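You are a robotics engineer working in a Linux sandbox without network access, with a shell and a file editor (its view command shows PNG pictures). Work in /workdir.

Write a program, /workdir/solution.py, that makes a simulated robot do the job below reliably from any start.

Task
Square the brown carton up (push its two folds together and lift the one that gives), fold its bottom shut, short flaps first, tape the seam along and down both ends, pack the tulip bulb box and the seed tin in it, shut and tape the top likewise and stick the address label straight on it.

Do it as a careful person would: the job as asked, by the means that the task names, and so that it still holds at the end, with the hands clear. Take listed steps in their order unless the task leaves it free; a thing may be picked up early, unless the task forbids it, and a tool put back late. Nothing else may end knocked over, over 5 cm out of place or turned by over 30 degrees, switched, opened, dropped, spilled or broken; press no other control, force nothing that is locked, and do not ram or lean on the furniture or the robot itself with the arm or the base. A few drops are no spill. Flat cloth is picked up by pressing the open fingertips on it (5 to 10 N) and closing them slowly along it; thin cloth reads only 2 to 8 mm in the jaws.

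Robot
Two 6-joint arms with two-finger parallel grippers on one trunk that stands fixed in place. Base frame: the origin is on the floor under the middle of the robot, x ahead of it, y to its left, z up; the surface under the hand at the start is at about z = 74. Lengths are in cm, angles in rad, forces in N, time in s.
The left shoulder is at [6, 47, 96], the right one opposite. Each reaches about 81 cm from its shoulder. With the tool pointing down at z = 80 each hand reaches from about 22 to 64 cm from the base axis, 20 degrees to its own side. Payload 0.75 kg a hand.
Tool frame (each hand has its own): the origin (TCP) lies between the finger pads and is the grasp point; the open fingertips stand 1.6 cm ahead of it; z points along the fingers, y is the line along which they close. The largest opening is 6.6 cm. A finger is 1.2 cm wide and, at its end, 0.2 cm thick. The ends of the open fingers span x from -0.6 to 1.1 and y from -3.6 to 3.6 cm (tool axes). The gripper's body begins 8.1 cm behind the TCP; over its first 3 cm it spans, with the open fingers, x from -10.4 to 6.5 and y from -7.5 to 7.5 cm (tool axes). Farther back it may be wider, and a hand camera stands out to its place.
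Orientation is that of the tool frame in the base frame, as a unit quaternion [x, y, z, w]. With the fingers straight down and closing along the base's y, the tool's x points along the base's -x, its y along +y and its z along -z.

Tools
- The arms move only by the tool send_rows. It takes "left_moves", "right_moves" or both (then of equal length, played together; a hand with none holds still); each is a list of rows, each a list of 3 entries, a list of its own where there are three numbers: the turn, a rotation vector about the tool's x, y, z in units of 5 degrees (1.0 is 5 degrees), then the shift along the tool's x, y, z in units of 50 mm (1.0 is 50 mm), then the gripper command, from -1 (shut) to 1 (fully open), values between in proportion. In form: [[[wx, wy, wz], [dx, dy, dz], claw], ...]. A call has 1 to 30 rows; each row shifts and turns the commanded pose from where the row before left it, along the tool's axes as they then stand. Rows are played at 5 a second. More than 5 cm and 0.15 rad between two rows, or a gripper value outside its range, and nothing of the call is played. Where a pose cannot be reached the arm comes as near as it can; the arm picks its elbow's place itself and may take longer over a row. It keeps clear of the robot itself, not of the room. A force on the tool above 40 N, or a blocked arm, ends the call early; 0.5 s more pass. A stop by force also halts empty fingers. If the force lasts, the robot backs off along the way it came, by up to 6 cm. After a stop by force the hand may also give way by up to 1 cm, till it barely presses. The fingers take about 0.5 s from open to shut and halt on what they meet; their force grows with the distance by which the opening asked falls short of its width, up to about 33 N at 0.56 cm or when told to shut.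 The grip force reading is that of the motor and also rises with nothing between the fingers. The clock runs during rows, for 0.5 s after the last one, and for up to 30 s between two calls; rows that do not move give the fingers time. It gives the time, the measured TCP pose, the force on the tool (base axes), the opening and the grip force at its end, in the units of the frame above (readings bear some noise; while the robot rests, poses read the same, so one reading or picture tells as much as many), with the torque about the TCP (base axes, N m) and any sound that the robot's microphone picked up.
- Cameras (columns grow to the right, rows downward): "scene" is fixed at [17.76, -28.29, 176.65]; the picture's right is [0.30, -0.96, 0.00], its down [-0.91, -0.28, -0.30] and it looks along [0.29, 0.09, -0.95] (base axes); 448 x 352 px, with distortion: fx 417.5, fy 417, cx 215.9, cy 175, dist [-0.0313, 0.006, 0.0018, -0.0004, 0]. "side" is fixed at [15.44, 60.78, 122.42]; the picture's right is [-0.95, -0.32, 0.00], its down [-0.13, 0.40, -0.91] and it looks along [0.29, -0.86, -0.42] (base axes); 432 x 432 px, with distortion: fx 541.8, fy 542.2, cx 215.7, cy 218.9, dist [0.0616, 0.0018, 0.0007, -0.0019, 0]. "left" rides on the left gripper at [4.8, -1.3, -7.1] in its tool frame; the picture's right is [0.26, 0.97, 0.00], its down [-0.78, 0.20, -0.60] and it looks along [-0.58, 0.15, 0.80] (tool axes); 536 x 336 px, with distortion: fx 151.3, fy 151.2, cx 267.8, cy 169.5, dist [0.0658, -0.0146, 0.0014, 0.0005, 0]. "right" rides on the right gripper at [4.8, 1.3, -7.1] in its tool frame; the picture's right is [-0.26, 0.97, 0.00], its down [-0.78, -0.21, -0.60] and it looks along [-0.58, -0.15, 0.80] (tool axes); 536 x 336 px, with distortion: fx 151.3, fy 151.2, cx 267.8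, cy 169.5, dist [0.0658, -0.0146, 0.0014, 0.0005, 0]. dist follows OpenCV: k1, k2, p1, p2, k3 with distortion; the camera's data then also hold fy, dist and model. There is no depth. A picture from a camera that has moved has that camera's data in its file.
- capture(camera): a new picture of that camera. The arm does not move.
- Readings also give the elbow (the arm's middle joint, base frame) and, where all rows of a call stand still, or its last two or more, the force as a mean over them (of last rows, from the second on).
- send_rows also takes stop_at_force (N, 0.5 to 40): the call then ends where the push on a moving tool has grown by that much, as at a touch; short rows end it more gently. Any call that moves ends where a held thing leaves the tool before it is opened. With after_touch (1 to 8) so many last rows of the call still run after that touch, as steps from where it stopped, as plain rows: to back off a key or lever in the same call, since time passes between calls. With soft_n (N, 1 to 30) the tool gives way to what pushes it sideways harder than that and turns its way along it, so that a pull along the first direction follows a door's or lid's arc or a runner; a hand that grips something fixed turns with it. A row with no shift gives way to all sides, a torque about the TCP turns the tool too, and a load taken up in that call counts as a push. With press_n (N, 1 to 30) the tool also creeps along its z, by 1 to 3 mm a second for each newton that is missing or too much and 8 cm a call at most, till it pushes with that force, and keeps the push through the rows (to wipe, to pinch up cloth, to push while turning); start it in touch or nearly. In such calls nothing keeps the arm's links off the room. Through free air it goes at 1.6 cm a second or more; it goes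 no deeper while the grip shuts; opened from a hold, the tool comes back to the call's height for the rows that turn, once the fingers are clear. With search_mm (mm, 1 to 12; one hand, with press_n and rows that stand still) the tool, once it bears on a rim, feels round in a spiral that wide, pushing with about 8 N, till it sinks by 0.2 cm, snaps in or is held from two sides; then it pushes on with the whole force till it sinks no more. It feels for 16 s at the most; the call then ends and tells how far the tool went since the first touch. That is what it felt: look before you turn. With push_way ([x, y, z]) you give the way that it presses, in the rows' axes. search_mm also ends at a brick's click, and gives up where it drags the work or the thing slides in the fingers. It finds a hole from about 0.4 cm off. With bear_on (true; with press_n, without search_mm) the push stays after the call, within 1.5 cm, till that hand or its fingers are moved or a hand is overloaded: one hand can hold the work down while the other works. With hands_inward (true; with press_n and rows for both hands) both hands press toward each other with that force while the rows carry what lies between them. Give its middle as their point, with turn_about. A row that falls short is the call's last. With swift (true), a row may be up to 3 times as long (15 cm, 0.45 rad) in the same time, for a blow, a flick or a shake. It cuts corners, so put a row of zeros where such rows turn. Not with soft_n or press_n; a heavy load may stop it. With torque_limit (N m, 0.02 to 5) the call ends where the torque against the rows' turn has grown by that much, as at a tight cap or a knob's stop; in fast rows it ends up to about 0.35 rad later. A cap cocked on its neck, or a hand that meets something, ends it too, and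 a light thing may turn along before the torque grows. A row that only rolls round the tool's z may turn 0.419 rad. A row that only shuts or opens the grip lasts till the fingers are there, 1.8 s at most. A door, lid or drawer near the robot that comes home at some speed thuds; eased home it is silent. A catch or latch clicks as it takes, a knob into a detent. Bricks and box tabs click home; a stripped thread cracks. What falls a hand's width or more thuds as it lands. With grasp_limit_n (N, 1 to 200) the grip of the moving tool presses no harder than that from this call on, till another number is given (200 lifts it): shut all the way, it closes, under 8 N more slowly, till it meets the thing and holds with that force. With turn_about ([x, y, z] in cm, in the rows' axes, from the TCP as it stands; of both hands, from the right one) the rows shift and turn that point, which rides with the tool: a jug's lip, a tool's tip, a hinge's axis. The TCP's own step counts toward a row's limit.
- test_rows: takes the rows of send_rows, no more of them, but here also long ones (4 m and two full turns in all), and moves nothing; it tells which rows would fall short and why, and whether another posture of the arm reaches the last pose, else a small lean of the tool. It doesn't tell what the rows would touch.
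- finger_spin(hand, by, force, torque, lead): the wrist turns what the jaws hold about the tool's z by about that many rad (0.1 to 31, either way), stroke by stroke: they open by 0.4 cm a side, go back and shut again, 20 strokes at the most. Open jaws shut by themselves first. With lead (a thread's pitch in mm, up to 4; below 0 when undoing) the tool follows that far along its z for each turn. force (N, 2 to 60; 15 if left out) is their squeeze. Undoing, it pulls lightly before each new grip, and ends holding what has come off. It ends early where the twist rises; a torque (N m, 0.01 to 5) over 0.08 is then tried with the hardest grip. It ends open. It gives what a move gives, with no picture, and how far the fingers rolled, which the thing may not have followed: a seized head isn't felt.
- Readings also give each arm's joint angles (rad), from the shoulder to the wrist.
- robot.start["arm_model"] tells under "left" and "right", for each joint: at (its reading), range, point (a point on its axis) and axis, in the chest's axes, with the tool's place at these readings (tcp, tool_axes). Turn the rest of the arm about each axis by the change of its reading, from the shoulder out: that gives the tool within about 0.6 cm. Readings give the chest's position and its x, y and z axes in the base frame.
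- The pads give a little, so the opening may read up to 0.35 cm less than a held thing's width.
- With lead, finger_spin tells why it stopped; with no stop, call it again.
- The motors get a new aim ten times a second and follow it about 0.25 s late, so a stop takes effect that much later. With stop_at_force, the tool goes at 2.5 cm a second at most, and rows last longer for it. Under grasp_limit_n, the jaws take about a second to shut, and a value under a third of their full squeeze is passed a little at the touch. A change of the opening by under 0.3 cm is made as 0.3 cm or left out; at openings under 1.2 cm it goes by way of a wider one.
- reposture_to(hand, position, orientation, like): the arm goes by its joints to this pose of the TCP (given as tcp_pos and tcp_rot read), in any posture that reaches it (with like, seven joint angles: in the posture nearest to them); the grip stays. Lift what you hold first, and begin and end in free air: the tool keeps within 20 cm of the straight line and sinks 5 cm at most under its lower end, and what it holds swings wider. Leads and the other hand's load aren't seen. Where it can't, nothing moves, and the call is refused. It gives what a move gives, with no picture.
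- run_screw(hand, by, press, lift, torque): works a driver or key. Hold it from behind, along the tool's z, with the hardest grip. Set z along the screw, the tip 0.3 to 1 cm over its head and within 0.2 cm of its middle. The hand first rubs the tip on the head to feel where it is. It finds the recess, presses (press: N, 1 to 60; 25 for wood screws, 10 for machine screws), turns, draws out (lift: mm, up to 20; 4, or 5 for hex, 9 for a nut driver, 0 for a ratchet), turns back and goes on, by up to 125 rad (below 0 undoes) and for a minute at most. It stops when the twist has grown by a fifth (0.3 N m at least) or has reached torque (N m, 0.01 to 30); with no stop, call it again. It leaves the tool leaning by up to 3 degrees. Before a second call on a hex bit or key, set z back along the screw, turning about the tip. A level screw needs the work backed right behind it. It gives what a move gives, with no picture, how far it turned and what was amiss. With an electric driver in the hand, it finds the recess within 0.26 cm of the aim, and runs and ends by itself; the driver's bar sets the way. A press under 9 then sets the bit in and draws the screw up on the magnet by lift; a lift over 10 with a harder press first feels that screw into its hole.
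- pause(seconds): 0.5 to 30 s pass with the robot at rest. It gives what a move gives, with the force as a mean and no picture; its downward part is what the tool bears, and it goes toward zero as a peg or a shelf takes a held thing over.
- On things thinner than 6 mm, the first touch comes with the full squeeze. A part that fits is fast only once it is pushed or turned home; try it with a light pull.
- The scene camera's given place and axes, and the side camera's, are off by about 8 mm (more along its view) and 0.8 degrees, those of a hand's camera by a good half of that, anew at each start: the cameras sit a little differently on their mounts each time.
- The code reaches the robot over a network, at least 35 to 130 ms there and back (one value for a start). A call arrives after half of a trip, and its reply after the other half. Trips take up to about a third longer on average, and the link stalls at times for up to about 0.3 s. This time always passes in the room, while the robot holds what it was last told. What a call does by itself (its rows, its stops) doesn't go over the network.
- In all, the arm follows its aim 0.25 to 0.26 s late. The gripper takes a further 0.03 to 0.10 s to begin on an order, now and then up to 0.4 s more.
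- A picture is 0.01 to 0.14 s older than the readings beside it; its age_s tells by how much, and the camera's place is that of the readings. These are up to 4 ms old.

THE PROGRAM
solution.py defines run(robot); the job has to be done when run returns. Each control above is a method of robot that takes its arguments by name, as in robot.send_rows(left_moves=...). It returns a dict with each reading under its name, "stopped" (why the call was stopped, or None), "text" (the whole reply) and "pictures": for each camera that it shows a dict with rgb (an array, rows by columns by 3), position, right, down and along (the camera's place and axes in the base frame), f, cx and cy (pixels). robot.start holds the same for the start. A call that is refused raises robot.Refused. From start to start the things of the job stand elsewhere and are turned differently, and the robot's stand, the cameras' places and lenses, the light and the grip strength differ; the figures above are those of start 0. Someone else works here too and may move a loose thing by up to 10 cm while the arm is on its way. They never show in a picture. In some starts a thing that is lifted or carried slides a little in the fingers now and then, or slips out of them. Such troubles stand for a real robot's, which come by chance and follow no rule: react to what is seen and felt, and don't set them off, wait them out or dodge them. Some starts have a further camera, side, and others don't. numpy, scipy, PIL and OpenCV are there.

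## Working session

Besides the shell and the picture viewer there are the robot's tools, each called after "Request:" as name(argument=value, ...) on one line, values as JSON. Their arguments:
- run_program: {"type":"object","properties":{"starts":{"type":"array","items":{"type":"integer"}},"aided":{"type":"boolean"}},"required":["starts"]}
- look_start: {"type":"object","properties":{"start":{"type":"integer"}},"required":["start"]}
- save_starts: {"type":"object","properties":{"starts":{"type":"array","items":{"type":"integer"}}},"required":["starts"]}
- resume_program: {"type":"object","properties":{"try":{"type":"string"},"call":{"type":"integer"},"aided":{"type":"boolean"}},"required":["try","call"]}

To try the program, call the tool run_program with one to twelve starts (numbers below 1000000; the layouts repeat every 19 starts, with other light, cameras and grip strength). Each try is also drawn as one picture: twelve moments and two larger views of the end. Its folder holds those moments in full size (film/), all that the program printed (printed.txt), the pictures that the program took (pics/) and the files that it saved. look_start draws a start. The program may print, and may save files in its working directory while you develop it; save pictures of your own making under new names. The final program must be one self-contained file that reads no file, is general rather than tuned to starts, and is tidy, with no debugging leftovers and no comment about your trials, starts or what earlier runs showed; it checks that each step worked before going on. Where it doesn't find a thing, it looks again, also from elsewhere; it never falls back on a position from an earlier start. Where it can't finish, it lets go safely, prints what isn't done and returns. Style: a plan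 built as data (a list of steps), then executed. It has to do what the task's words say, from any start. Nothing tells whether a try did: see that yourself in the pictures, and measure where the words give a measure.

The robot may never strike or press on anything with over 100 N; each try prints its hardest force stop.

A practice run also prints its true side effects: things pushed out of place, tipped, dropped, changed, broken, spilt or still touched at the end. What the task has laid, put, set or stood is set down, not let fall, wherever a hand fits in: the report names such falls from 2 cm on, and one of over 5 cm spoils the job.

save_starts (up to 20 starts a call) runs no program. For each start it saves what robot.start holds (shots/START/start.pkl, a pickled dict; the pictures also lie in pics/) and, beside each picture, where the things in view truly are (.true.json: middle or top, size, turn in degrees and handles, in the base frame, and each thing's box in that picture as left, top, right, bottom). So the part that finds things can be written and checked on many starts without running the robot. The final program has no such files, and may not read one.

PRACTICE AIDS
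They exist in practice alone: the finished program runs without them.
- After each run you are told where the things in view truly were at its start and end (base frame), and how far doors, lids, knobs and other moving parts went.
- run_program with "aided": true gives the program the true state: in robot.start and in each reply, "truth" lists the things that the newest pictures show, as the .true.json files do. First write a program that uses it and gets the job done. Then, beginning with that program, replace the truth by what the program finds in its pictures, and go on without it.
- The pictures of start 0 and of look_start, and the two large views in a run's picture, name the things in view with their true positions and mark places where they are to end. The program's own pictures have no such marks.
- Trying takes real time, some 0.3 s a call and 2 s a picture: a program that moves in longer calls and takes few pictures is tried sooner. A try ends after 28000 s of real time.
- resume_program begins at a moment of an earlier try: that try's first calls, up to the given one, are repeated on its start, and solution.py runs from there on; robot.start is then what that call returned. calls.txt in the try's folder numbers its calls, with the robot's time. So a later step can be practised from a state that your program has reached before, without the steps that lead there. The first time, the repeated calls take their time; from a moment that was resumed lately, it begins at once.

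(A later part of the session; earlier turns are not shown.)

Request:
run_program(starts=[386,391,392,394,395,396,397,398,399,402,405,412])

```text
start 386: the program ran to its end; ended at 1117 s after 661 calls; force stops 0; side effects: none; picture: runs/165_start386/film.png
truly, at the start (base frame, cm): brown carton middle [36.5, -21.0, 74.2], turned -82.0 degrees; tulip bulb box middle [28.7, 4.3, 77.5], turned -4.0 degrees; brown carton inside top [32.1, -21.6, 81.8], turned -82.0 degrees; seed tin middle [24.1, 14.9, 77.7], turned 22.0 degrees; address label middle [47.0, 12.0, 81.5], turned -66.0 degrees; label feeder middle [49.3, 13.1, 77.7], turned -66.0 degrees; brown carton left wall middle [36.1, -18.0, 74.8], turned to 2.0 degrees (shut 90.0, open 0.0); brown carton left bottom flap middle [27.7, -19.2, 74.8], turned to 0.0 degrees (shut 90.0, open 0.0); brown carton front bottom flap middle [27.7, -22.2, 74.2], turned to 0.0 degrees (shut 90.0, open 0.0); brown carton back wall middle [38.6, -35.8, 75.1], turned to 178.0 degrees (shut 90.0, open 0.0); brown carton back bottom flap middle [29.8, -37.0, 75.1], turned to 0.0 degrees (shut 90.0, open 0.0); brown carton left top flap middle [44.5, -16.8, 74.8], turned to 0.0 degrees (shut 90.0, open 0.0); brown carton front top flap middle [45.3, -19.7, 74.2], turned to 0.0 degrees (shut 90.0, open 0.0); brown carton right wall middle [39.0, -38.8, 74.4], turned to 2.0 degrees (shut 90.0, open 0.0); brown carton right bottom flap middle [30.6, -40.0, 74.4], turned to -0.0 degrees (shut 90.0, open 0.0); brown carton back top flap middle [47.4, -34.6, 75.1], turned to 0.0 degrees (shut 90.0, open 0.0)
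truly, at the end (base frame, cm): brown carton middle [45.0, -6.5, 79.2], turned -61.0 degrees; tulip bulb box middle [38.2, -10.5, 77.8], turned 27.0 degrees; brown carton inside top [38.3, -10.2, 74.8], turned -61.0 degrees; seed tin middle [36.7, -4.8, 78.5], turned 103.0 degrees; address label middle [41.5, -8.6, 84.5], turned -149.0 degrees; red tape gun middle [37.7, -55.0, 76.9], turned -1.0 degrees
truly, parts that move: brown carton left wall turns from 90 (shut) to 0 (open) degrees: 2 at the start, 2 to 135 on the way, 88.4 at the end; brown carton left bottom flap turns from 90 (shut) to 0 (open) degrees: 0 at the start, 0 to 95.5 on the way, 89.7 at the end; brown carton front bottom flap turns from 90 (shut) to 0 (open) degrees: 0 at the start, -0.6 to 90.3 on the way, 90 at the end; brown carton back wall turns from 90 (shut) to 0 (open) degrees: 178 at the start, 45 to 178 on the way, 91.6 at the end; brown carton back bottom flap turns from 90 (shut) to 0 (open) degrees: 0 at the start, -11 to 90.4 on the way, 90 at the end; brown carton left top flap turns from 90 (shut) to 0 (open) degrees: 0 at the start, -1.4 to 98 on the way, 90 at the end; brown carton front top flap turns from 90 (shut) to 0 (open) degrees: 0 at the start, -0.7 to 90.6 on the way, 90.3 at the end; brown carton right wall turns from 90 (shut) to 0 (open) degrees: 2 at the start, 2 to 135 on the way, 88.4 at the end
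The carton is packed, taped and labelled.

start 391: the program ran to its end; ended at 1119 s after 668 calls; force stops 0; side effects: none; picture: runs/165_start391/film.png
truly, at the start (base frame, cm): brown carton middle [35.0, -27.0, 74.2], turned -90.0 degrees; tulip bulb box middle [38.7, -7.2, 77.5], turned -97.0 degrees; brown carton inside top [30.5, -27.0, 81.8], turned -90.0 degrees; seed tin middle [28.4, -9.9, 77.7], turned 46.0 degrees; address label middle [49.0, -3.5, 81.5], turned -90.0 degrees; brown carton left bottom flap middle [26.5, -24.0, 74.8], turned to 0.0 degrees (shut 90.0, open 0.0); brown carton left wall middle [35.0, -24.0, 74.8], turned to 2.0 degrees (shut 90.0, open 0.0); label feeder middle [51.6, -3.5, 77.7], turned -90.0 degrees; brown carton front bottom flap middle [26.1, -27.0, 74.2], turned to 0.0 degrees (shut 90.0, open 0.0); brown carton left top flap middle [43.5, -24.0, 74.8], turned to 0.0 degrees (shut 90.0, open 0.0); brown carton back wall middle [35.0, -42.0, 75.1], turned to 178.0 degrees (shut 90.0, open 0.0); brown carton back top flap middle [43.9, -42.0, 75.1], turned to 0.0 degrees (shut 90.0, open 0.0); brown carton right wall middle [35.0, -45.0, 74.4], turned to 2.0 degrees (shut 90.0, open 0.0); brown carton front top flap middle [43.9, -27.0, 74.2], turned to 0.0 degrees (shut 90.0, open 0.0); brown carton back bottom flap middle [26.1, -42.0, 75.1], turned to 0.0 degrees (shut 90.0, open 0.0); brown carton right bottom flap middle [26.5, -45.0, 74.4], turned to -0.0 degrees (shut 90.0, open 0.0)
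truly, at the end (base frame, cm): brown carton middle [42.5, -19.1, 79.2], turned -76.0 degrees; tulip bulb box middle [35.5, -21.2, 77.8], turned 12.0 degrees; brown carton inside top [35.1, -21.0, 74.8], turned -76.0 degrees; seed tin middle [35.1, -15.2, 78.5], turned 149.0 degrees; address label middle [38.0, -20.0, 84.5], turned -165.0 degrees; red tape gun middle [39.2, -65.5, 76.9], turned 11.0 degrees; brown carton right top flap middle [36.7, -27.9, 83.9], turned to 89.9 degrees (shut 90.0, open 0.0); brown carton right wall middle [37.7, -31.6, 79.2], turned to 88.1 degrees (shut 90.0, open 0.0)
truly, parts that move: brown carton left bottom flap turns from 90 (shut) to 0 (open) degrees: 0 at the start, 0 to 95.5 on the way, 89.7 at the end; brown carton left wall turns from 90 (shut) to 0 (open) degrees: 2 at the start, 2 to 135 on the way, 88.1 at the end; brown carton front bottom flap turns from 90 (shut) to 0 (open) degrees: 0 at the start, -0.9 to 90.3 on the way, 90 at the end; brown carton left top flap turns from 90 (shut) to 0 (open) degrees: 0 at the start, -1.8 to 97.3 on the way, 89.9 at the end; brown carton back wall turns from 90 (shut) to 0 (open) degrees: 178 at the start, 45 to 178 on the way, 91.9 at the end; brown carton back top flap turns from 90 (shut) to 0 (open) degrees: 0 at the start, -1.5 to 90.3 on the way, 90.2 at the end; brown carton right wall turns from 90 (shut) to 0 (open) degrees: 2 at the start, 2 to 135 on the way, 88.1 at the end; brown carton front top flap turns from 90 (shut) to 0 (open) degrees: 0 at the start, -0.1 to 90.4 on the way, 90.2 at the end
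The carton is packed, taped and labelled.

start 392: the program ran to its end; ended at 1063 s after 654 calls; force stops 0; side effects: none; picture: runs/165_start392/film.png
truly, at the start (base frame, cm): tulip bulb box middle [26.7, 6.6, 77.5], turned -68.0 degrees; brown carton inside top [41.6, -5.1, 81.8], turned -100.0 degrees; seed tin middle [24.9, 21.4, 77.7], turned -17.0 degrees; address label middle [45.7, 14.2, 81.5], turned -67.0 degrees; brown carton back bottom flap middle [34.6, -19.2, 75.1], turned to 0.0 degrees (shut 90.0, open 0.0); brown carton back wall middle [43.4, -20.7, 75.1], turned to 178.0 degrees (shut 90.0, open 0.0); brown carton right bottom flap middle [34.5, -22.2, 74.4], turned to -0.0 degrees (shut 90.0, open 0.0); brown carton right wall middle [42.9, -23.7, 74.4], turned to 2.0 degrees (shut 90.0, open 0.0); brown carton front bottom flap middle [37.2, -4.4, 74.2], turned to 0.0 degrees (shut 90.0, open 0.0); brown carton back top flap middle [52.1, -22.2, 75.1], turned to 0.0 degrees (shut 90.0, open 0.0); brown carton left bottom flap middle [38.1, -1.5, 74.8], turned to 0.0 degrees (shut 90.0, open 0.0); brown carton left wall middle [46.5, -2.9, 74.8], turned to 2.0 degrees (shut 90.0, open 0.0); brown carton right top flap middle [51.3, -25.1, 74.4], turned to -0.0 degrees (shut 90.0, open 0.0); brown carton front top flap middle [54.7, -7.4, 74.2], turned to 0.0 degrees (shut 90.0, open 0.0); brown carton left top flap middle [54.8, -4.4, 74.8], turned to 0.0 degrees (shut 90.0, open 0.0); label feeder middle [48.0, 15.3, 77.7], turned -67.0 degrees
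truly, at the end (base frame, cm): brown carton middle [43.3, -8.6, 79.2], turned -69.0 degrees; tulip bulb box middle [36.4, -11.1, 78.0], turned 15.0 degrees; brown carton inside top [36.1, -11.3, 74.8], turned -69.0 degrees; seed tin middle [35.7, -5.4, 78.5], turned 59.0 degrees; address label middle [39.2, -10.1, 84.5], turned -159.0 degrees; red tape gun middle [42.0, -58.7, 76.9], turned 18.0 degrees
truly, parts that move: brown carton back bottom flap turns from 90 (shut) to 0 (open) degrees: 0 at the start, -11.6 to 90.6 on the way, 90 at the end; brown carton back wall turns from 90 (shut) to 0 (open) degrees: 178 at the start, 45 to 178 on the way, 91.3 at the end; brown carton right bottom flap turns from 90 (shut) to 0 (open) degrees: -0 at the start, -0 to 131 on the way, 89.7 at the end; brown carton right wall turns from 90 (shut) to 0 (open) degrees: 2 at the start, 2 to 135 on the way, 88.7 at the end; brown carton front bottom flap turns from 90 (shut) to 0 (open) degrees: 0 at the start, -0.1 to 90.3 on the way, 90 at the end; brown carton back top flap turns from 90 (shut) to 0 (open) degrees: 0 at the start, -0.8 to 90.3 on the way, 90.2 at the end; brown carton left bottom flap turns from 90 (shut) to 0 (open) degrees: 0 at the start, 0 to 92.5 on the way, 89.7 at the end; brown carton left wall turns from 90 (shut) to 0 (open) degrees: 2 at the start, 2 to 135 on the way, 88.7 at the end
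The carton is packed, taped and labelled.

start 394: the program ran to its end; ended at 254 s after 170 calls; force stops 0; side effects: none; picture: runs/165_start394/film.png
truly, at the start (base frame, cm): brown carton middle [37.4, -27.1, 74.2], turned -61.0 degrees; tulip bulb box middle [37.4, -5.8, 77.5], turned 174.0 degrees; brown carton inside top [33.5, -29.3, 81.8], turned -61.0 degrees; seed tin middle [35.1, 8.0, 77.7], turned -84.0 degrees; address label middle [53.0, -3.2, 81.5], turned -120.0 degrees; brown carton back bottom flap middle [36.8, -44.5, 75.1], turned to 0.0 degrees (shut 90.0, open 0.0); brown carton back wall middle [44.6, -40.3, 75.1], turned to 178.0 degrees (shut 90.0, open 0.0); brown carton front bottom flap middle [29.6, -31.4, 74.2], turned to 0.0 degrees (shut 90.0, open 0.0); brown carton left bottom flap middle [28.5, -28.6, 74.8], turned to 0.0 degrees (shut 90.0, open 0.0); brown carton left wall middle [35.9, -24.5, 74.8], turned to 2.0 degrees (shut 90.0, open 0.0); brown carton right bottom flap middle [38.6, -47.0, 74.4], turned to -0.0 degrees (shut 90.0, open 0.0); brown carton right wall middle [46.0, -42.9, 74.4], turned to 2.0 degrees (shut 90.0, open 0.0); brown carton back top flap middle [52.4, -36.0, 75.1], turned to 0.0 degrees (shut 90.0, open 0.0); brown carton left top flap middle [43.4, -20.4, 74.8], turned to 0.0 degrees (shut 90.0, open 0.0); brown carton front top flap middle [45.2, -22.9, 74.2], turned to 0.0 degrees (shut 90.0, open 0.0); brown carton right top flap middle [53.5, -38.8, 74.4], turned to -0.0 degrees (shut 90.0, open 0.0)
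truly, at the end (base frame, cm): tulip bulb box middle [55.4, 15.9, 77.5], turned -155.0 degrees; brown carton inside top [33.5, -29.3, 81.8], turned -61.0 degrees; seed tin middle [35.1, 8.0, 77.7], turned -84.0 degrees; address label middle [53.0, -3.2, 81.5], turned -120.0 degrees; red tape gun middle [41.5, -66.4, 76.9], turned 34.0 degrees; brown carton back bottom flap middle [36.8, -44.5, 75.1], turned to 0.0 degrees (shut 90.0, open 0.0); brown carton right bottom flap middle [38.6, -47.0, 74.4], turned to -0.0 degrees (shut 90.0, open 0.0)
truly, parts that move: brown carton back bottom flap turns from 90 (shut) to 0 (open) degrees: 0 at the start, 0 to 0 on the way, 0 at the end; brown carton back wall turns from 90 (shut) to 0 (open) degrees: 178 at the start, 178 to 178 on the way, 178 at the end; brown carton front bottom flap turns from 90 (shut) to 0 (open) degrees: 0 at the start, 0 to 0 on the way, 0 at the end; brown carton left bottom flap turns from 90 (shut) to 0 (open) degrees: 0 at the start, 0 to 0 on the way, 0 at the end; brown carton left wall turns from 90 (shut) to 0 (open) degrees: 2 at the start, 2 to 2 on the way, 2 at the end; brown carton right bottom flap turns from 90 (shut) to 0 (open) degrees: -0 at the start, -0 to -0 on the way, -0 at the end; brown carton right wall turns from 90 (shut) to 0 (open) degrees: 2 at the start, 2 to 2 on the way, 2 at the end; brown carton back top flap turns from 90 (shut) to 0 (open) degrees: 0 at the start, 0 to 0 on the way, 0 at the end
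Trouble with 'stand the tulip bulb box out of the way': the tulip bulb box is still in the way
Trouble with 'stand the tulip bulb box out of the way': the tulip bulb box is still in the way
Trouble with 'stand the tulip bulb box out of the way': the tulip bulb box is still in the way
Trouble with 'stand the tulip bulb box out of the way': the tulip bulb box is still in the way
Not done: stand the tulip bulb box out of the way; stand the seed tin out of the way; slide the flat carton to where there is room; push the folds together and lift one; square the carton up; stand the carton bottom up; fold the bottom's short flaps; fold the bottom's far long flap; fold the bottom's near long flap; take the tape gun; tape the bottom; put the tape gun back; turn the carton over; pack the tulip bulb box; pack the seed tin; slide the carton to where both arms reach it; fold the top's short flaps; fold the top's far long flap; fold the top's near long flap; take the tape gun again; tape the top; put the tape gun back again; make room at the label feeder; peel the label off the feeder; stick the label on

start 395: the program ran to its end; ended at 1053 s after 635 calls; force stops 0; side effects: none; picture: runs/165_start395/film.png
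truly, at the start (base frame, cm): brown carton middle [41.8, -11.2, 74.2], turned -109.0 degrees; tulip bulb box middle [43.5, 11.7, 77.5], turned 92.0 degrees; brown carton inside top [37.6, -9.8, 81.8], turned -109.0 degrees; seed tin middle [30.1, 19.5, 77.7], turned -98.0 degrees; address label middle [59.4, 8.2, 81.5], turned -101.0 degrees; brown carton left bottom flap middle [34.8, -5.6, 74.8], turned to 0.0 degrees (shut 90.0, open 0.0); label feeder middle [61.9, 7.7, 77.7], turned -101.0 degrees; brown carton back bottom flap middle [28.6, -22.5, 75.1], turned to 0.0 degrees (shut 90.0, open 0.0); brown carton left wall middle [42.8, -8.4, 74.8], turned to 2.0 degrees (shut 90.0, open 0.0); brown carton back wall middle [37.0, -25.4, 75.1], turned to 178.0 degrees (shut 90.0, open 0.0); brown carton right bottom flap middle [27.9, -25.5, 74.4], turned to -0.0 degrees (shut 90.0, open 0.0); brown carton front bottom flap middle [33.4, -8.4, 74.2], turned to 0.0 degrees (shut 90.0, open 0.0); brown carton left top flap middle [50.8, -11.2, 74.8], turned to 0.0 degrees (shut 90.0, open 0.0); brown carton back top flap middle [45.4, -28.3, 75.1], turned to 0.0 degrees (shut 90.0, open 0.0); brown carton front top flap middle [50.2, -14.1, 74.2], turned to 0.0 degrees (shut 90.0, open 0.0)
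truly, at the end (base frame, cm): brown carton middle [47.0, -6.5, 79.2], turned -62.0 degrees; tulip bulb box middle [40.5, -10.2, 77.8], turned -155.0 degrees; brown carton inside top [40.2, -10.2, 74.8], turned -62.0 degrees; seed tin middle [38.8, -4.8, 78.5], turned 18.0 degrees; address label middle [43.2, -8.7, 84.5], turned -151.0 degrees; red tape gun middle [44.0, -50.0, 76.9], turned 0.0 degrees
truly, parts that move: brown carton left bottom flap turns from 90 (shut) to 0 (open) degrees: 0 at the start, 0 to 97.8 on the way, 89.7 at the end; brown carton back bottom flap turns from 90 (shut) to 0 (open) degrees: 0 at the start, -8.3 to 90.5 on the way, 90 at the end; brown carton left wall turns from 90 (shut) to 0 (open) degrees: 2 at the start, 2 to 135 on the way, 88.7 at the end; brown carton back wall turns from 90 (shut) to 0 (open) degrees: 178 at the start, 45 to 178 on the way, 91.3 at the end; brown carton right bottom flap turns from 90 (shut) to 0 (open) degrees: -0 at the start, -0 to 131.1 on the way, 89.7 at the end; brown carton front bottom flap turns from 90 (shut) to 0 (open) degrees: 0 at the start, 0 to 90.3 on the way, 90 at the end; brown carton left top flap turns from 90 (shut) to 0 (open) degrees: 0 at the start, -1.4 to 99.4 on the way, 90 at the end; brown carton back top flap turns from 90 (shut) to 0 (open) degrees: 0 at the start, 0 to 90.3 on the way, 90.2 at the end
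The carton is packed, taped and labelled.

start 396: the program ran to its end; ended at 1067 s after 637 calls; force stops 0; side effects: none; picture: runs/165_start396/film.png
truly, at the start (base frame, cm): brown carton middle [45.0, -17.0, 74.2], turned -90.0 degrees; tulip bulb box middle [45.8, 0.5, 77.5], turned 90.0 degrees; brown carton inside top [40.5, -17.0, 81.8], turned -90.0 degrees; seed tin middle [51.2, 18.5, 77.7], turned 121.0 degrees; address label middle [59.0, 6.5, 81.5], turned -90.0 degrees; brown carton left bottom flap middle [36.5, -14.0, 74.8], turned to 0.0 degrees (shut 90.0, open 0.0); brown carton front bottom flap middle [36.1, -17.0, 74.2], turned to 0.0 degrees (shut 90.0, open 0.0); brown carton left wall middle [45.0, -14.0, 74.8], turned to 2.0 degrees (shut 90.0, open 0.0); brown carton back bottom flap middle [36.1, -32.0, 75.1], turned to 0.0 degrees (shut 90.0, open 0.0); brown carton back wall middle [45.0, -32.0, 75.1], turned to 178.0 degrees (shut 90.0, open 0.0); brown carton right bottom flap middle [36.5, -35.0, 74.4], turned to -0.0 degrees (shut 90.0, open 0.0); brown carton left top flap middle [53.5, -14.0, 74.8], turned to 0.0 degrees (shut 90.0, open 0.0); brown carton front top flap middle [53.9, -17.0, 74.2], turned to 0.0 degrees (shut 90.0, open 0.0); brown carton right wall middle [45.0, -35.0, 74.4], turned to 2.0 degrees (shut 90.0, open 0.0); brown carton back top flap middle [53.9, -32.0, 75.1], turned to 0.0 degrees (shut 90.0, open 0.0); brown carton right top flap middle [53.5, -35.0, 74.4], turned to -0.0 degrees (shut 90.0, open 0.0)
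truly, at the end (base frame, cm): brown carton middle [47.8, -12.4, 79.2], turned -83.0 degrees; tulip bulb box middle [40.2, -13.4, 77.8], turned -175.0 degrees; brown carton inside top [40.2, -13.3, 74.8], turned -83.0 degrees; seed tin middle [40.7, -7.7, 78.5], turned -149.0 degrees; address label middle [43.7, -12.6, 84.5], turned -171.0 degrees
truly, parts that move: brown carton left bottom flap turns from 90 (shut) to 0 (open) degrees: 0 at the start, 0 to 96.1 on the way, 89.7 at the end; brown carton front bottom flap turns from 90 (shut) to 0 (open) degrees: 0 at the start, 0 to 90.3 on the way, 90 at the end; brown carton left wall turns from 90 (shut) to 0 (open) degrees: 2 at the start, 2 to 135 on the way, 88.4 at the end; brown carton back bottom flap turns from 90 (shut) to 0 (open) degrees: 0 at the start, -6.4 to 90.6 on the way, 90 at the end; brown carton back wall turns from 90 (shut) to 0 (open) degrees: 178 at the start, 45 to 178 on the way, 91.6 at the end; brown carton right bottom flap turns from 90 (shut) to 0 (open) degrees: -0 at the start, -0 to 141.8 on the way, 89.7 at the end; brown carton left top flap turns from 90 (shut) to 0 (open) degrees: 0 at the start, -2.2 to 96.1 on the way, 89.9 at the end; brown carton front top flap turns from 90 (shut) to 0 (open) degrees: 0 at the start, -0.6 to 90.3 on the way, 90.2 at the end
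The carton is packed, taped and labelled.

start 397: the program ran to its end; ended at 1116 s after 647 calls; force stops 0; side effects: none; picture: runs/165_start397/film.png
truly, at the start (base frame, cm): brown carton middle [30.2, -12.2, 74.2], turned -66.0 degrees; tulip bulb box middle [31.0, 6.0, 77.5], turned 15.0 degrees; brown carton inside top [26.1, -14.0, 81.8], turned -66.0 degrees; seed tin middle [22.3, 15.3, 77.7], turned -105.0 degrees; address label middle [36.1, 19.0, 81.5], turned -54.0 degrees; label feeder middle [38.2, 20.5, 77.7], turned -54.0 degrees; brown carton back wall middle [36.2, -25.9, 75.1], turned to 178.0 degrees (shut 90.0, open 0.0); brown carton back top flap middle [44.4, -22.3, 75.1], turned to 0.0 degrees (shut 90.0, open 0.0); brown carton back bottom flap middle [28.1, -29.5, 75.1], turned to 0.0 degrees (shut 90.0, open 0.0); brown carton front top flap middle [38.3, -8.6, 74.2], turned to 0.0 degrees (shut 90.0, open 0.0); brown carton left wall middle [28.9, -9.5, 74.8], turned to 2.0 degrees (shut 90.0, open 0.0); brown carton left top flap middle [36.7, -6.0, 74.8], turned to 0.0 degrees (shut 90.0, open 0.0); brown carton front bottom flap middle [22.0, -15.8, 74.2], turned to 0.0 degrees (shut 90.0, open 0.0); brown carton left bottom flap middle [21.2, -12.9, 74.8], turned to 0.0 degrees (shut 90.0, open 0.0); leaflet middle [68.4, -21.1, 87.3], turned -90.0 degrees; red tape gun middle [37.8, -53.2, 76.9], turned 11.0 degrees
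truly, at the end (base frame, cm): brown carton middle [43.7, -8.0, 79.2], turned -68.0 degrees; tulip bulb box middle [36.2, -11.5, 78.0], turned 19.0 degrees; brown carton inside top [36.7, -10.9, 74.8], turned -68.0 degrees; seed tin middle [35.5, -5.4, 78.5], turned -24.0 degrees; address label middle [39.5, -9.5, 84.5], turned -157.0 degrees; red tape gun middle [37.6, -53.4, 76.9], turned 12.0 degrees; label feeder middle [38.2, 20.5, 77.7], turned -54.0 degrees
truly, parts that move: brown carton back wall turns from 90 (shut) to 0 (open) degrees: 178 at the start, 45 to 178 on the way, 91.9 at the end; brown carton back top flap turns from 90 (shut) to 0 (open) degrees: 0 at the start, -1.6 to 90.3 on the way, 90.2 at the end; brown carton back bottom flap turns from 90 (shut) to 0 (open) degrees: 0 at the start, -8.4 to 90.4 on the way, 90 at the end; brown carton front top flap turns from 90 (shut) to 0 (open) degrees: 0 at the start, -0.5 to 90.3 on the way, 90.3 at the end; brown carton left wall turns from 90 (shut) to 0 (open) degrees: 2 at the start, 2 to 135 on the way, 88.1 at the end; brown carton left top flap turns from 90 (shut) to 0 (open) degrees: 0 at the start, -2.6 to 99.4 on the way, 90 at the end; brown carton front bottom flap turns from 90 (shut) to 0 (open) degrees: 0 at the start, 0 to 90.3 on the way, 90 at the end; brown carton left bottom flap turns from 90 (shut) to 0 (open) degrees: 0 at the start, 0 to 95.2 on the way, 89.7 at the end
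The carton is packed, taped and labelled.

start 398: the program ran to its end; ended at 1085 s after 660 calls; force stops 0; side effects: none; picture: runs/165_start398/film.png
truly, at the start (base frame, cm): tulip bulb box middle [32.2, 11.3, 77.5], turned 59.0 degrees; brown carton inside top [41.2, -13.7, 81.8], turned -91.0 degrees; seed tin middle [40.0, 24.0, 77.7], turned -132.0 degrees; address label middle [56.7, 6.3, 81.5], turned -70.0 degrees; brown carton left bottom flap middle [37.2, -10.6, 74.8], turned to 0.0 degrees (shut 90.0, open 0.0); brown carton front bottom flap middle [36.7, -13.6, 74.2], turned to 0.0 degrees (shut 90.0, open 0.0); brown carton left wall middle [45.7, -10.8, 74.8], turned to 2.0 degrees (shut 90.0, open 0.0); brown carton back bottom flap middle [36.4, -28.6, 75.1], turned to 0.0 degrees (shut 90.0, open 0.0); brown carton back wall middle [45.3, -28.8, 75.1], turned to 178.0 degrees (shut 90.0, open 0.0); brown carton right bottom flap middle [36.8, -31.6, 74.4], turned to -0.0 degrees (shut 90.0, open 0.0); brown carton right wall middle [45.2, -31.8, 74.4], turned to 2.0 degrees (shut 90.0, open 0.0); brown carton left top flap middle [54.2, -11.0, 74.8], turned to 0.0 degrees (shut 90.0, open 0.0); brown carton front top flap middle [54.5, -14.0, 74.2], turned to 0.0 degrees (shut 90.0, open 0.0); brown carton back top flap middle [54.2, -29.0, 75.1], turned to 0.0 degrees (shut 90.0, open 0.0); label feeder middle [59.2, 7.2, 77.7], turned -70.0 degrees; red tape gun middle [47.0, -48.3, 76.9], turned 10.0 degrees
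truly, at the end (base frame, cm): tulip bulb box middle [41.4, -14.4, 77.8], turned 15.0 degrees; brown carton inside top [41.1, -14.5, 74.8], turned -73.0 degrees; seed tin middle [40.8, -8.7, 78.5], turned -30.0 degrees; address label middle [44.6, -13.3, 84.5], turned -162.0 degrees
truly, parts that move: brown carton left bottom flap turns from 90 (shut) to 0 (open) degrees: 0 at the start, 0 to 96.5 on the way, 89.7 at the end; brown carton front bottom flap turns from 90 (shut) to 0 (open) degrees: 0 at the start, -0.4 to 90.3 on the way, 90 at the end; brown carton left wall turns from 90 (shut) to 0 (open) degrees: 2 at the start, 2 to 135 on the way, 89.4 at the end; brown carton back bottom flap turns from 90 (shut) to 0 (open) degrees: 0 at the start, -6 to 90.6 on the way, 90 at the end; brown carton back wall turns from 90 (shut) to 0 (open) degrees: 178 at the start, 45 to 178 on the way, 90.6 at the end; brown carton right bottom flap turns from 90 (shut) to 0 (open) degrees: -0 at the start, -0 to 132.5 on the way, 89.7 at the end; brown carton right wall turns from 90 (shut) to 0 (open) degrees: 2 at the start, 2 to 135 on the way, 89.4 at the end; brown carton left top flap turns from 90 (shut) to 0 (open) degrees: 0 at the start, -1.8 to 94.9 on the way, 90 at the end
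The carton is packed, taped and labelled.

start 399: the program ran to its end; ended at 1109 s after 679 calls; force stops 0; side effects: none; picture: runs/165_start399/film.png
truly, at the start (base frame, cm): brown carton middle [43.0, -22.6, 74.2], turned -95.0 degrees; tulip bulb box middle [40.0, 0.1, 77.5], turned 1.0 degrees; brown carton inside top [38.6, -22.2, 81.8], turned -95.0 degrees; seed tin middle [44.1, 11.4, 77.7], turned -57.0 degrees; address label middle [60.1, -1.1, 81.5], turned -90.0 degrees; brown carton back wall middle [41.8, -37.5, 75.1], turned to 178.0 degrees (shut 90.0, open 0.0); brown carton left wall middle [43.3, -19.6, 74.8], turned to 2.0 degrees (shut 90.0, open 0.0); brown carton back top flap middle [50.7, -38.2, 75.1], turned to 0.0 degrees (shut 90.0, open 0.0); brown carton front top flap middle [51.9, -23.3, 74.2], turned to 0.0 degrees (shut 90.0, open 0.0); brown carton left top flap middle [51.7, -20.2, 74.8], turned to 0.0 degrees (shut 90.0, open 0.0); brown carton right wall middle [41.6, -40.5, 74.4], turned to 2.0 degrees (shut 90.0, open 0.0); brown carton right top flap middle [50.0, -41.2, 74.4], turned to -0.0 degrees (shut 90.0, open 0.0); brown carton back bottom flap middle [33.0, -36.8, 75.1], turned to 0.0 degrees (shut 90.0, open 0.0); brown carton front bottom flap middle [34.2, -21.8, 74.2], turned to 0.0 degrees (shut 90.0, open 0.0); brown carton left bottom flap middle [34.8, -18.9, 74.8], turned to 0.0 degrees (shut 90.0, open 0.0); brown carton right bottom flap middle [33.1, -39.8, 74.4], turned to -0.0 degrees (shut 90.0, open 0.0)
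truly, at the end (base frame, cm): tulip bulb box middle [44.3, -20.8, 77.8], turned 22.0 degrees; brown carton inside top [44.4, -20.5, 74.8], turned -66.0 degrees; seed tin middle [43.2, -14.9, 78.5], turned 53.0 degrees; address label middle [47.6, -19.1, 84.5], turned -154.0 degrees
truly, parts that move: brown carton back wall turns from 90 (shut) to 0 (open) degrees: 178 at the start, 45 to 178 on the way, 91.9 at the end; brown carton left wall turns from 90 (shut) to 0 (open) degrees: 2 at the start, 2 to 135 on the way, 88.1 at the end; brown carton back top flap turns from 90 (shut) to 0 (open) degrees: 0 at the start, 0 to 90.3 on the way, 90.2 at the end; brown carton front top flap turns from 90 (shut) to 0 (open) degrees: 0 at the start, 0 to 90.5 on the way, 90.2 at the end; brown carton left top flap turns from 90 (shut) to 0 (open) degrees: 0 at the start, -2 to 95 on the way, 89.9 at the end; brown carton right wall turns from 90 (shut) to 0 (open) degrees: 2 at the start, 2 to 135 on the way, 88.1 at the end; brown carton right top flap turns from 90 (shut) to 0 (open) degrees: -0 at the start, -0 to 136.4 on the way, 89.9 at the end; brown carton back bottom flap turns from 90 (shut) to 0 (open) degrees: 0 at the start, -6.2 to 90.6 on the way, 90 at the end
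The carton is packed, taped and labelled.

start 402: the program ran to its end; ended at 1118 s after 662 calls; force stops 0; side effects: none; picture: runs/165_start402/film.png
truly, at the start (base frame, cm): tulip bulb box middle [36.4, 3.7, 77.5], turned 53.0 degrees; brown carton inside top [44.4, -15.0, 81.8], turned -101.0 degrees; seed tin middle [31.9, 22.2, 77.7], turned -168.0 degrees; address label middle [52.2, 4.2, 81.5], turned -99.0 degrees; label feeder middle [54.7, 3.8, 77.7], turned -99.0 degrees; brown carton left bottom flap middle [41.0, -11.3, 74.8], turned to 0.0 degrees (shut 90.0, open 0.0); brown carton back bottom flap middle [37.1, -28.8, 75.1], turned to 0.0 degrees (shut 90.0, open 0.0); brown carton front bottom flap middle [40.0, -14.1, 74.2], turned to 0.0 degrees (shut 90.0, open 0.0); brown carton right bottom flap middle [36.9, -31.9, 74.4], turned to -0.0 degrees (shut 90.0, open 0.0); brown carton left wall middle [49.3, -12.9, 74.8], turned to 2.0 degrees (shut 90.0, open 0.0); brown carton back wall middle [45.8, -30.6, 75.1], turned to 178.0 degrees (shut 90.0, open 0.0); brown carton right wall middle [45.2, -33.5, 74.4], turned to 2.0 degrees (shut 90.0, open 0.0); brown carton left top flap middle [57.7, -14.6, 74.8], turned to 0.0 degrees (shut 90.0, open 0.0); brown carton back top flap middle [54.5, -32.3, 75.1], turned to 0.0 degrees (shut 90.0, open 0.0); brown carton front top flap middle [57.5, -17.6, 74.2], turned to 0.0 degrees (shut 90.0, open 0.0)
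truly, at the end (base frame, cm): tulip bulb box middle [39.3, -10.1, 77.8], turned 26.0 degrees; brown carton inside top [39.2, -10.0, 74.8], turned -64.0 degrees; seed tin middle [38.3, -3.9, 78.5], turned -56.0 degrees; address label middle [41.9, -8.6, 84.5], turned -153.0 degrees; red tape gun middle [44.0, -51.2, 76.9], turned 16.0 degrees
truly, parts that move: brown carton left bottom flap turns from 90 (shut) to 0 (open) degrees: 0 at the start, 0 to 102 on the way, 89.7 at the end; brown carton back bottom flap turns from 90 (shut) to 0 (open) degrees: 0 at the start, -7.3 to 90.3 on the way, 90 at the end; brown carton front bottom flap turns from 90 (shut) to 0 (open) degrees: 0 at the start, 0 to 90.3 on the way, 90 at the end; brown carton right bottom flap turns from 90 (shut) to 0 (open) degrees: -0 at the start, -0 to 128.1 on the way, 89.7 at the end; brown carton left wall turns from 90 (shut) to 0 (open) degrees: 2 at the start, 2 to 135 on the way, 88.4 at the end; brown carton back wall turns from 90 (shut) to 0 (open) degrees: 178 at the start, 45 to 178 on the way, 91.6 at the end; brown carton right wall turns from 90 (shut) to 0 (open) degrees: 2 at the start, 2 to 135 on the way, 88.4 at the end; brown carton left top flap turns from 90 (shut) to 0 (open) degrees: 0 at the start, -3.3 to 96.1 on the way, 89.9 at the end
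Trouble with 'slide the flat carton to where there is room': the flat carton did not come along
The carton is packed, taped and labelled.

start 405: the program ran to its end; ended at 1139 s after 660 calls; force stops 0; side effects: none; picture: runs/165_start405/film.png
truly, at the start (base frame, cm): brown carton middle [36.5, -21.0, 74.2], turned -82.0 degrees; tulip bulb box middle [28.7, 4.3, 77.5], turned -4.0 degrees; brown carton inside top [32.1, -21.6, 81.8], turned -82.0 degrees; seed tin middle [24.1, 14.9, 77.7], turned 22.0 degrees; address label middle [47.0, 12.0, 81.5], turned -66.0 degrees; label feeder middle [49.3, 13.1, 77.7], turned -66.0 degrees; brown carton left wall middle [36.1, -18.0, 74.8], turned to 2.0 degrees (shut 90.0, open 0.0); brown carton left bottom flap middle [27.7, -19.2, 74.8], turned to 0.0 degrees (shut 90.0, open 0.0); brown carton front bottom flap middle [27.7, -22.2, 74.2], turned to 0.0 degrees (shut 90.0, open 0.0); brown carton left top flap middle [44.5, -16.8, 74.8], turned to 0.0 degrees (shut 90.0, open 0.0); brown carton front top flap middle [45.3, -19.7, 74.2], turned to 0.0 degrees (shut 90.0, open 0.0); brown carton back wall middle [38.6, -35.8, 75.1], turned to 178.0 degrees (shut 90.0, open 0.0); brown carton back bottom flap middle [29.8, -37.0, 75.1], turned to 0.0 degrees (shut 90.0, open 0.0); brown carton back top flap middle [47.4, -34.6, 75.1], turned to 0.0 degrees (shut 90.0, open 0.0); brown carton right wall middle [39.0, -38.8, 74.4], turned to 2.0 degrees (shut 90.0, open 0.0); brown carton right bottom flap middle [30.6, -40.0, 74.4], turned to -0.0 degrees (shut 90.0, open 0.0)
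truly, at the end (base frame, cm): brown carton middle [45.3, -6.1, 79.2], turned -61.0 degrees; tulip bulb box middle [38.9, -10.0, 77.8], turned 28.0 degrees; brown carton inside top [38.6, -9.8, 74.8], turned -61.0 degrees; seed tin middle [37.1, -4.4, 78.5], turned 138.0 degrees; address label middle [41.8, -8.4, 84.5], turned -150.0 degrees; red tape gun middle [38.2, -54.7, 76.9], turned -5.0 degrees
truly, parts that move: brown carton left wall turns from 90 (shut) to 0 (open) degrees: 2 at the start, 2 to 135 on the way, 88 at the end; brown carton left bottom flap turns from 90 (shut) to 0 (open) degrees: 0 at the start, 0 to 99.3 on the way, 89.7 at the end; brown carton front bottom flap turns from 90 (shut) to 0 (open) degrees: 0 at the start, 0 to 90.3 on the way, 90 at the end; brown carton left top flap turns from 90 (shut) to 0 (open) degrees: 0 at the start, -2.2 to 96.6 on the way, 90 at the end; brown carton front top flap turns from 90 (shut) to 0 (open) degrees: 0 at the start, 0 to 90.5 on the way, 90.3 at the end; brown carton back wall turns from 90 (shut) to 0 (open) degrees: 178 at the start, 45 to 178 on the way, 92 at the end; brown carton back bottom flap turns from 90 (shut) to 0 (open) degrees: 0 at the start, -11.2 to 90.4 on the way, 90 at the end; brown carton back top flap turns from 90 (shut) to 0 (open) degrees: 0 at the start, -1.9 to 90.3 on the way, 90.2 at the end
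Trouble with 'pack the tulip bulb box': the tulip bulb box has been moved
The carton is packed, taped and labelled.

start 412: the program ran to its end; ended at 1143 s after 692 calls; force stops 0; side effects: none; picture: runs/165_start412/film.png
truly, at the start (base frame, cm): brown carton middle [30.0, -22.0, 74.2], turned -90.0 degrees; tulip bulb box middle [24.3, -0.1, 77.5], turned -107.0 degrees; brown carton inside top [25.5, -22.0, 81.8], turned -90.0 degrees; seed tin middle [35.9, 10.0, 77.7], turned -171.0 degrees; address label middle [44.0, 1.5, 81.5], turned -90.0 degrees; label feeder middle [46.6, 1.5, 77.7], turned -90.0 degrees; brown carton back top flap middle [38.9, -37.0, 75.1], turned to 0.0 degrees (shut 90.0, open 0.0); brown carton right top flap middle [38.5, -40.0, 74.4], turned to -0.0 degrees (shut 90.0, open 0.0); brown carton left wall middle [30.0, -19.0, 74.8], turned to 2.0 degrees (shut 90.0, open 0.0); brown carton back wall middle [30.0, -37.0, 75.1], turned to 178.0 degrees (shut 90.0, open 0.0); brown carton right wall middle [30.0, -40.0, 74.4], turned to 2.0 degrees (shut 90.0, open 0.0); brown carton left bottom flap middle [21.5, -19.0, 74.8], turned to 0.0 degrees (shut 90.0, open 0.0); brown carton left top flap middle [38.5, -19.0, 74.8], turned to 0.0 degrees (shut 90.0, open 0.0); leaflet middle [65.9, -33.5, 87.3], turned -90.0 degrees; red tape gun middle [33.9, -60.1, 76.9], turned 10.0 degrees; brown carton front bottom flap middle [21.1, -22.0, 74.2], turned to 0.0 degrees (shut 90.0, open 0.0)
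truly, at the end (base frame, cm): brown carton middle [38.3, -12.1, 79.2], turned -81.0 degrees; tulip bulb box middle [31.2, -13.4, 78.0], turned 7.0 degrees; brown carton inside top [30.8, -13.3, 74.8], turned -81.0 degrees; seed tin middle [31.4, -7.2, 78.5], turned -78.0 degrees; address label middle [34.2, -12.7, 84.5], turned -169.0 degrees; red tape gun middle [33.3, -59.8, 76.9], turned 10.0 degrees
truly, parts that move: brown carton back top flap turns from 90 (shut) to 0 (open) degrees: 0 at the start, -2 to 90.3 on the way, 90.2 at the end; brown carton right top flap turns from 90 (shut) to 0 (open) degrees: -0 at the start, -0 to 132.3 on the way, 90 at the end; brown carton left wall turns from 90 (shut) to 0 (open) degrees: 2 at the start, 2 to 135 on the way, 88.3 at the end; brown carton back wall turns from 90 (shut) to 0 (open) degrees: 178 at the start, 45 to 178 on the way, 91.7 at the end; brown carton right wall turns from 90 (shut) to 0 (open) degrees: 2 at the start, 2 to 135 on the way, 88.3 at the end; brown carton left bottom flap turns from 90 (shut) to 0 (open) degrees: 0 at the start, 0 to 95.4 on the way, 89.7 at the end; brown carton left top flap turns from 90 (shut) to 0 (open) degrees: 0 at the start, -1.9 to 96.9 on the way, 90 at the end; brown carton front bottom flap turns from 90 (shut) to 0 (open) degrees: 0 at the start, -0.7 to 90.3 on the way, 90 at the end
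Trouble with 'stand the tulip bulb box out of the way': the tulip bulb box has been moved
Trouble with 'slide the flat carton to where there is room': the flat carton did not come along
The carton is packed, taped and labelled.
```

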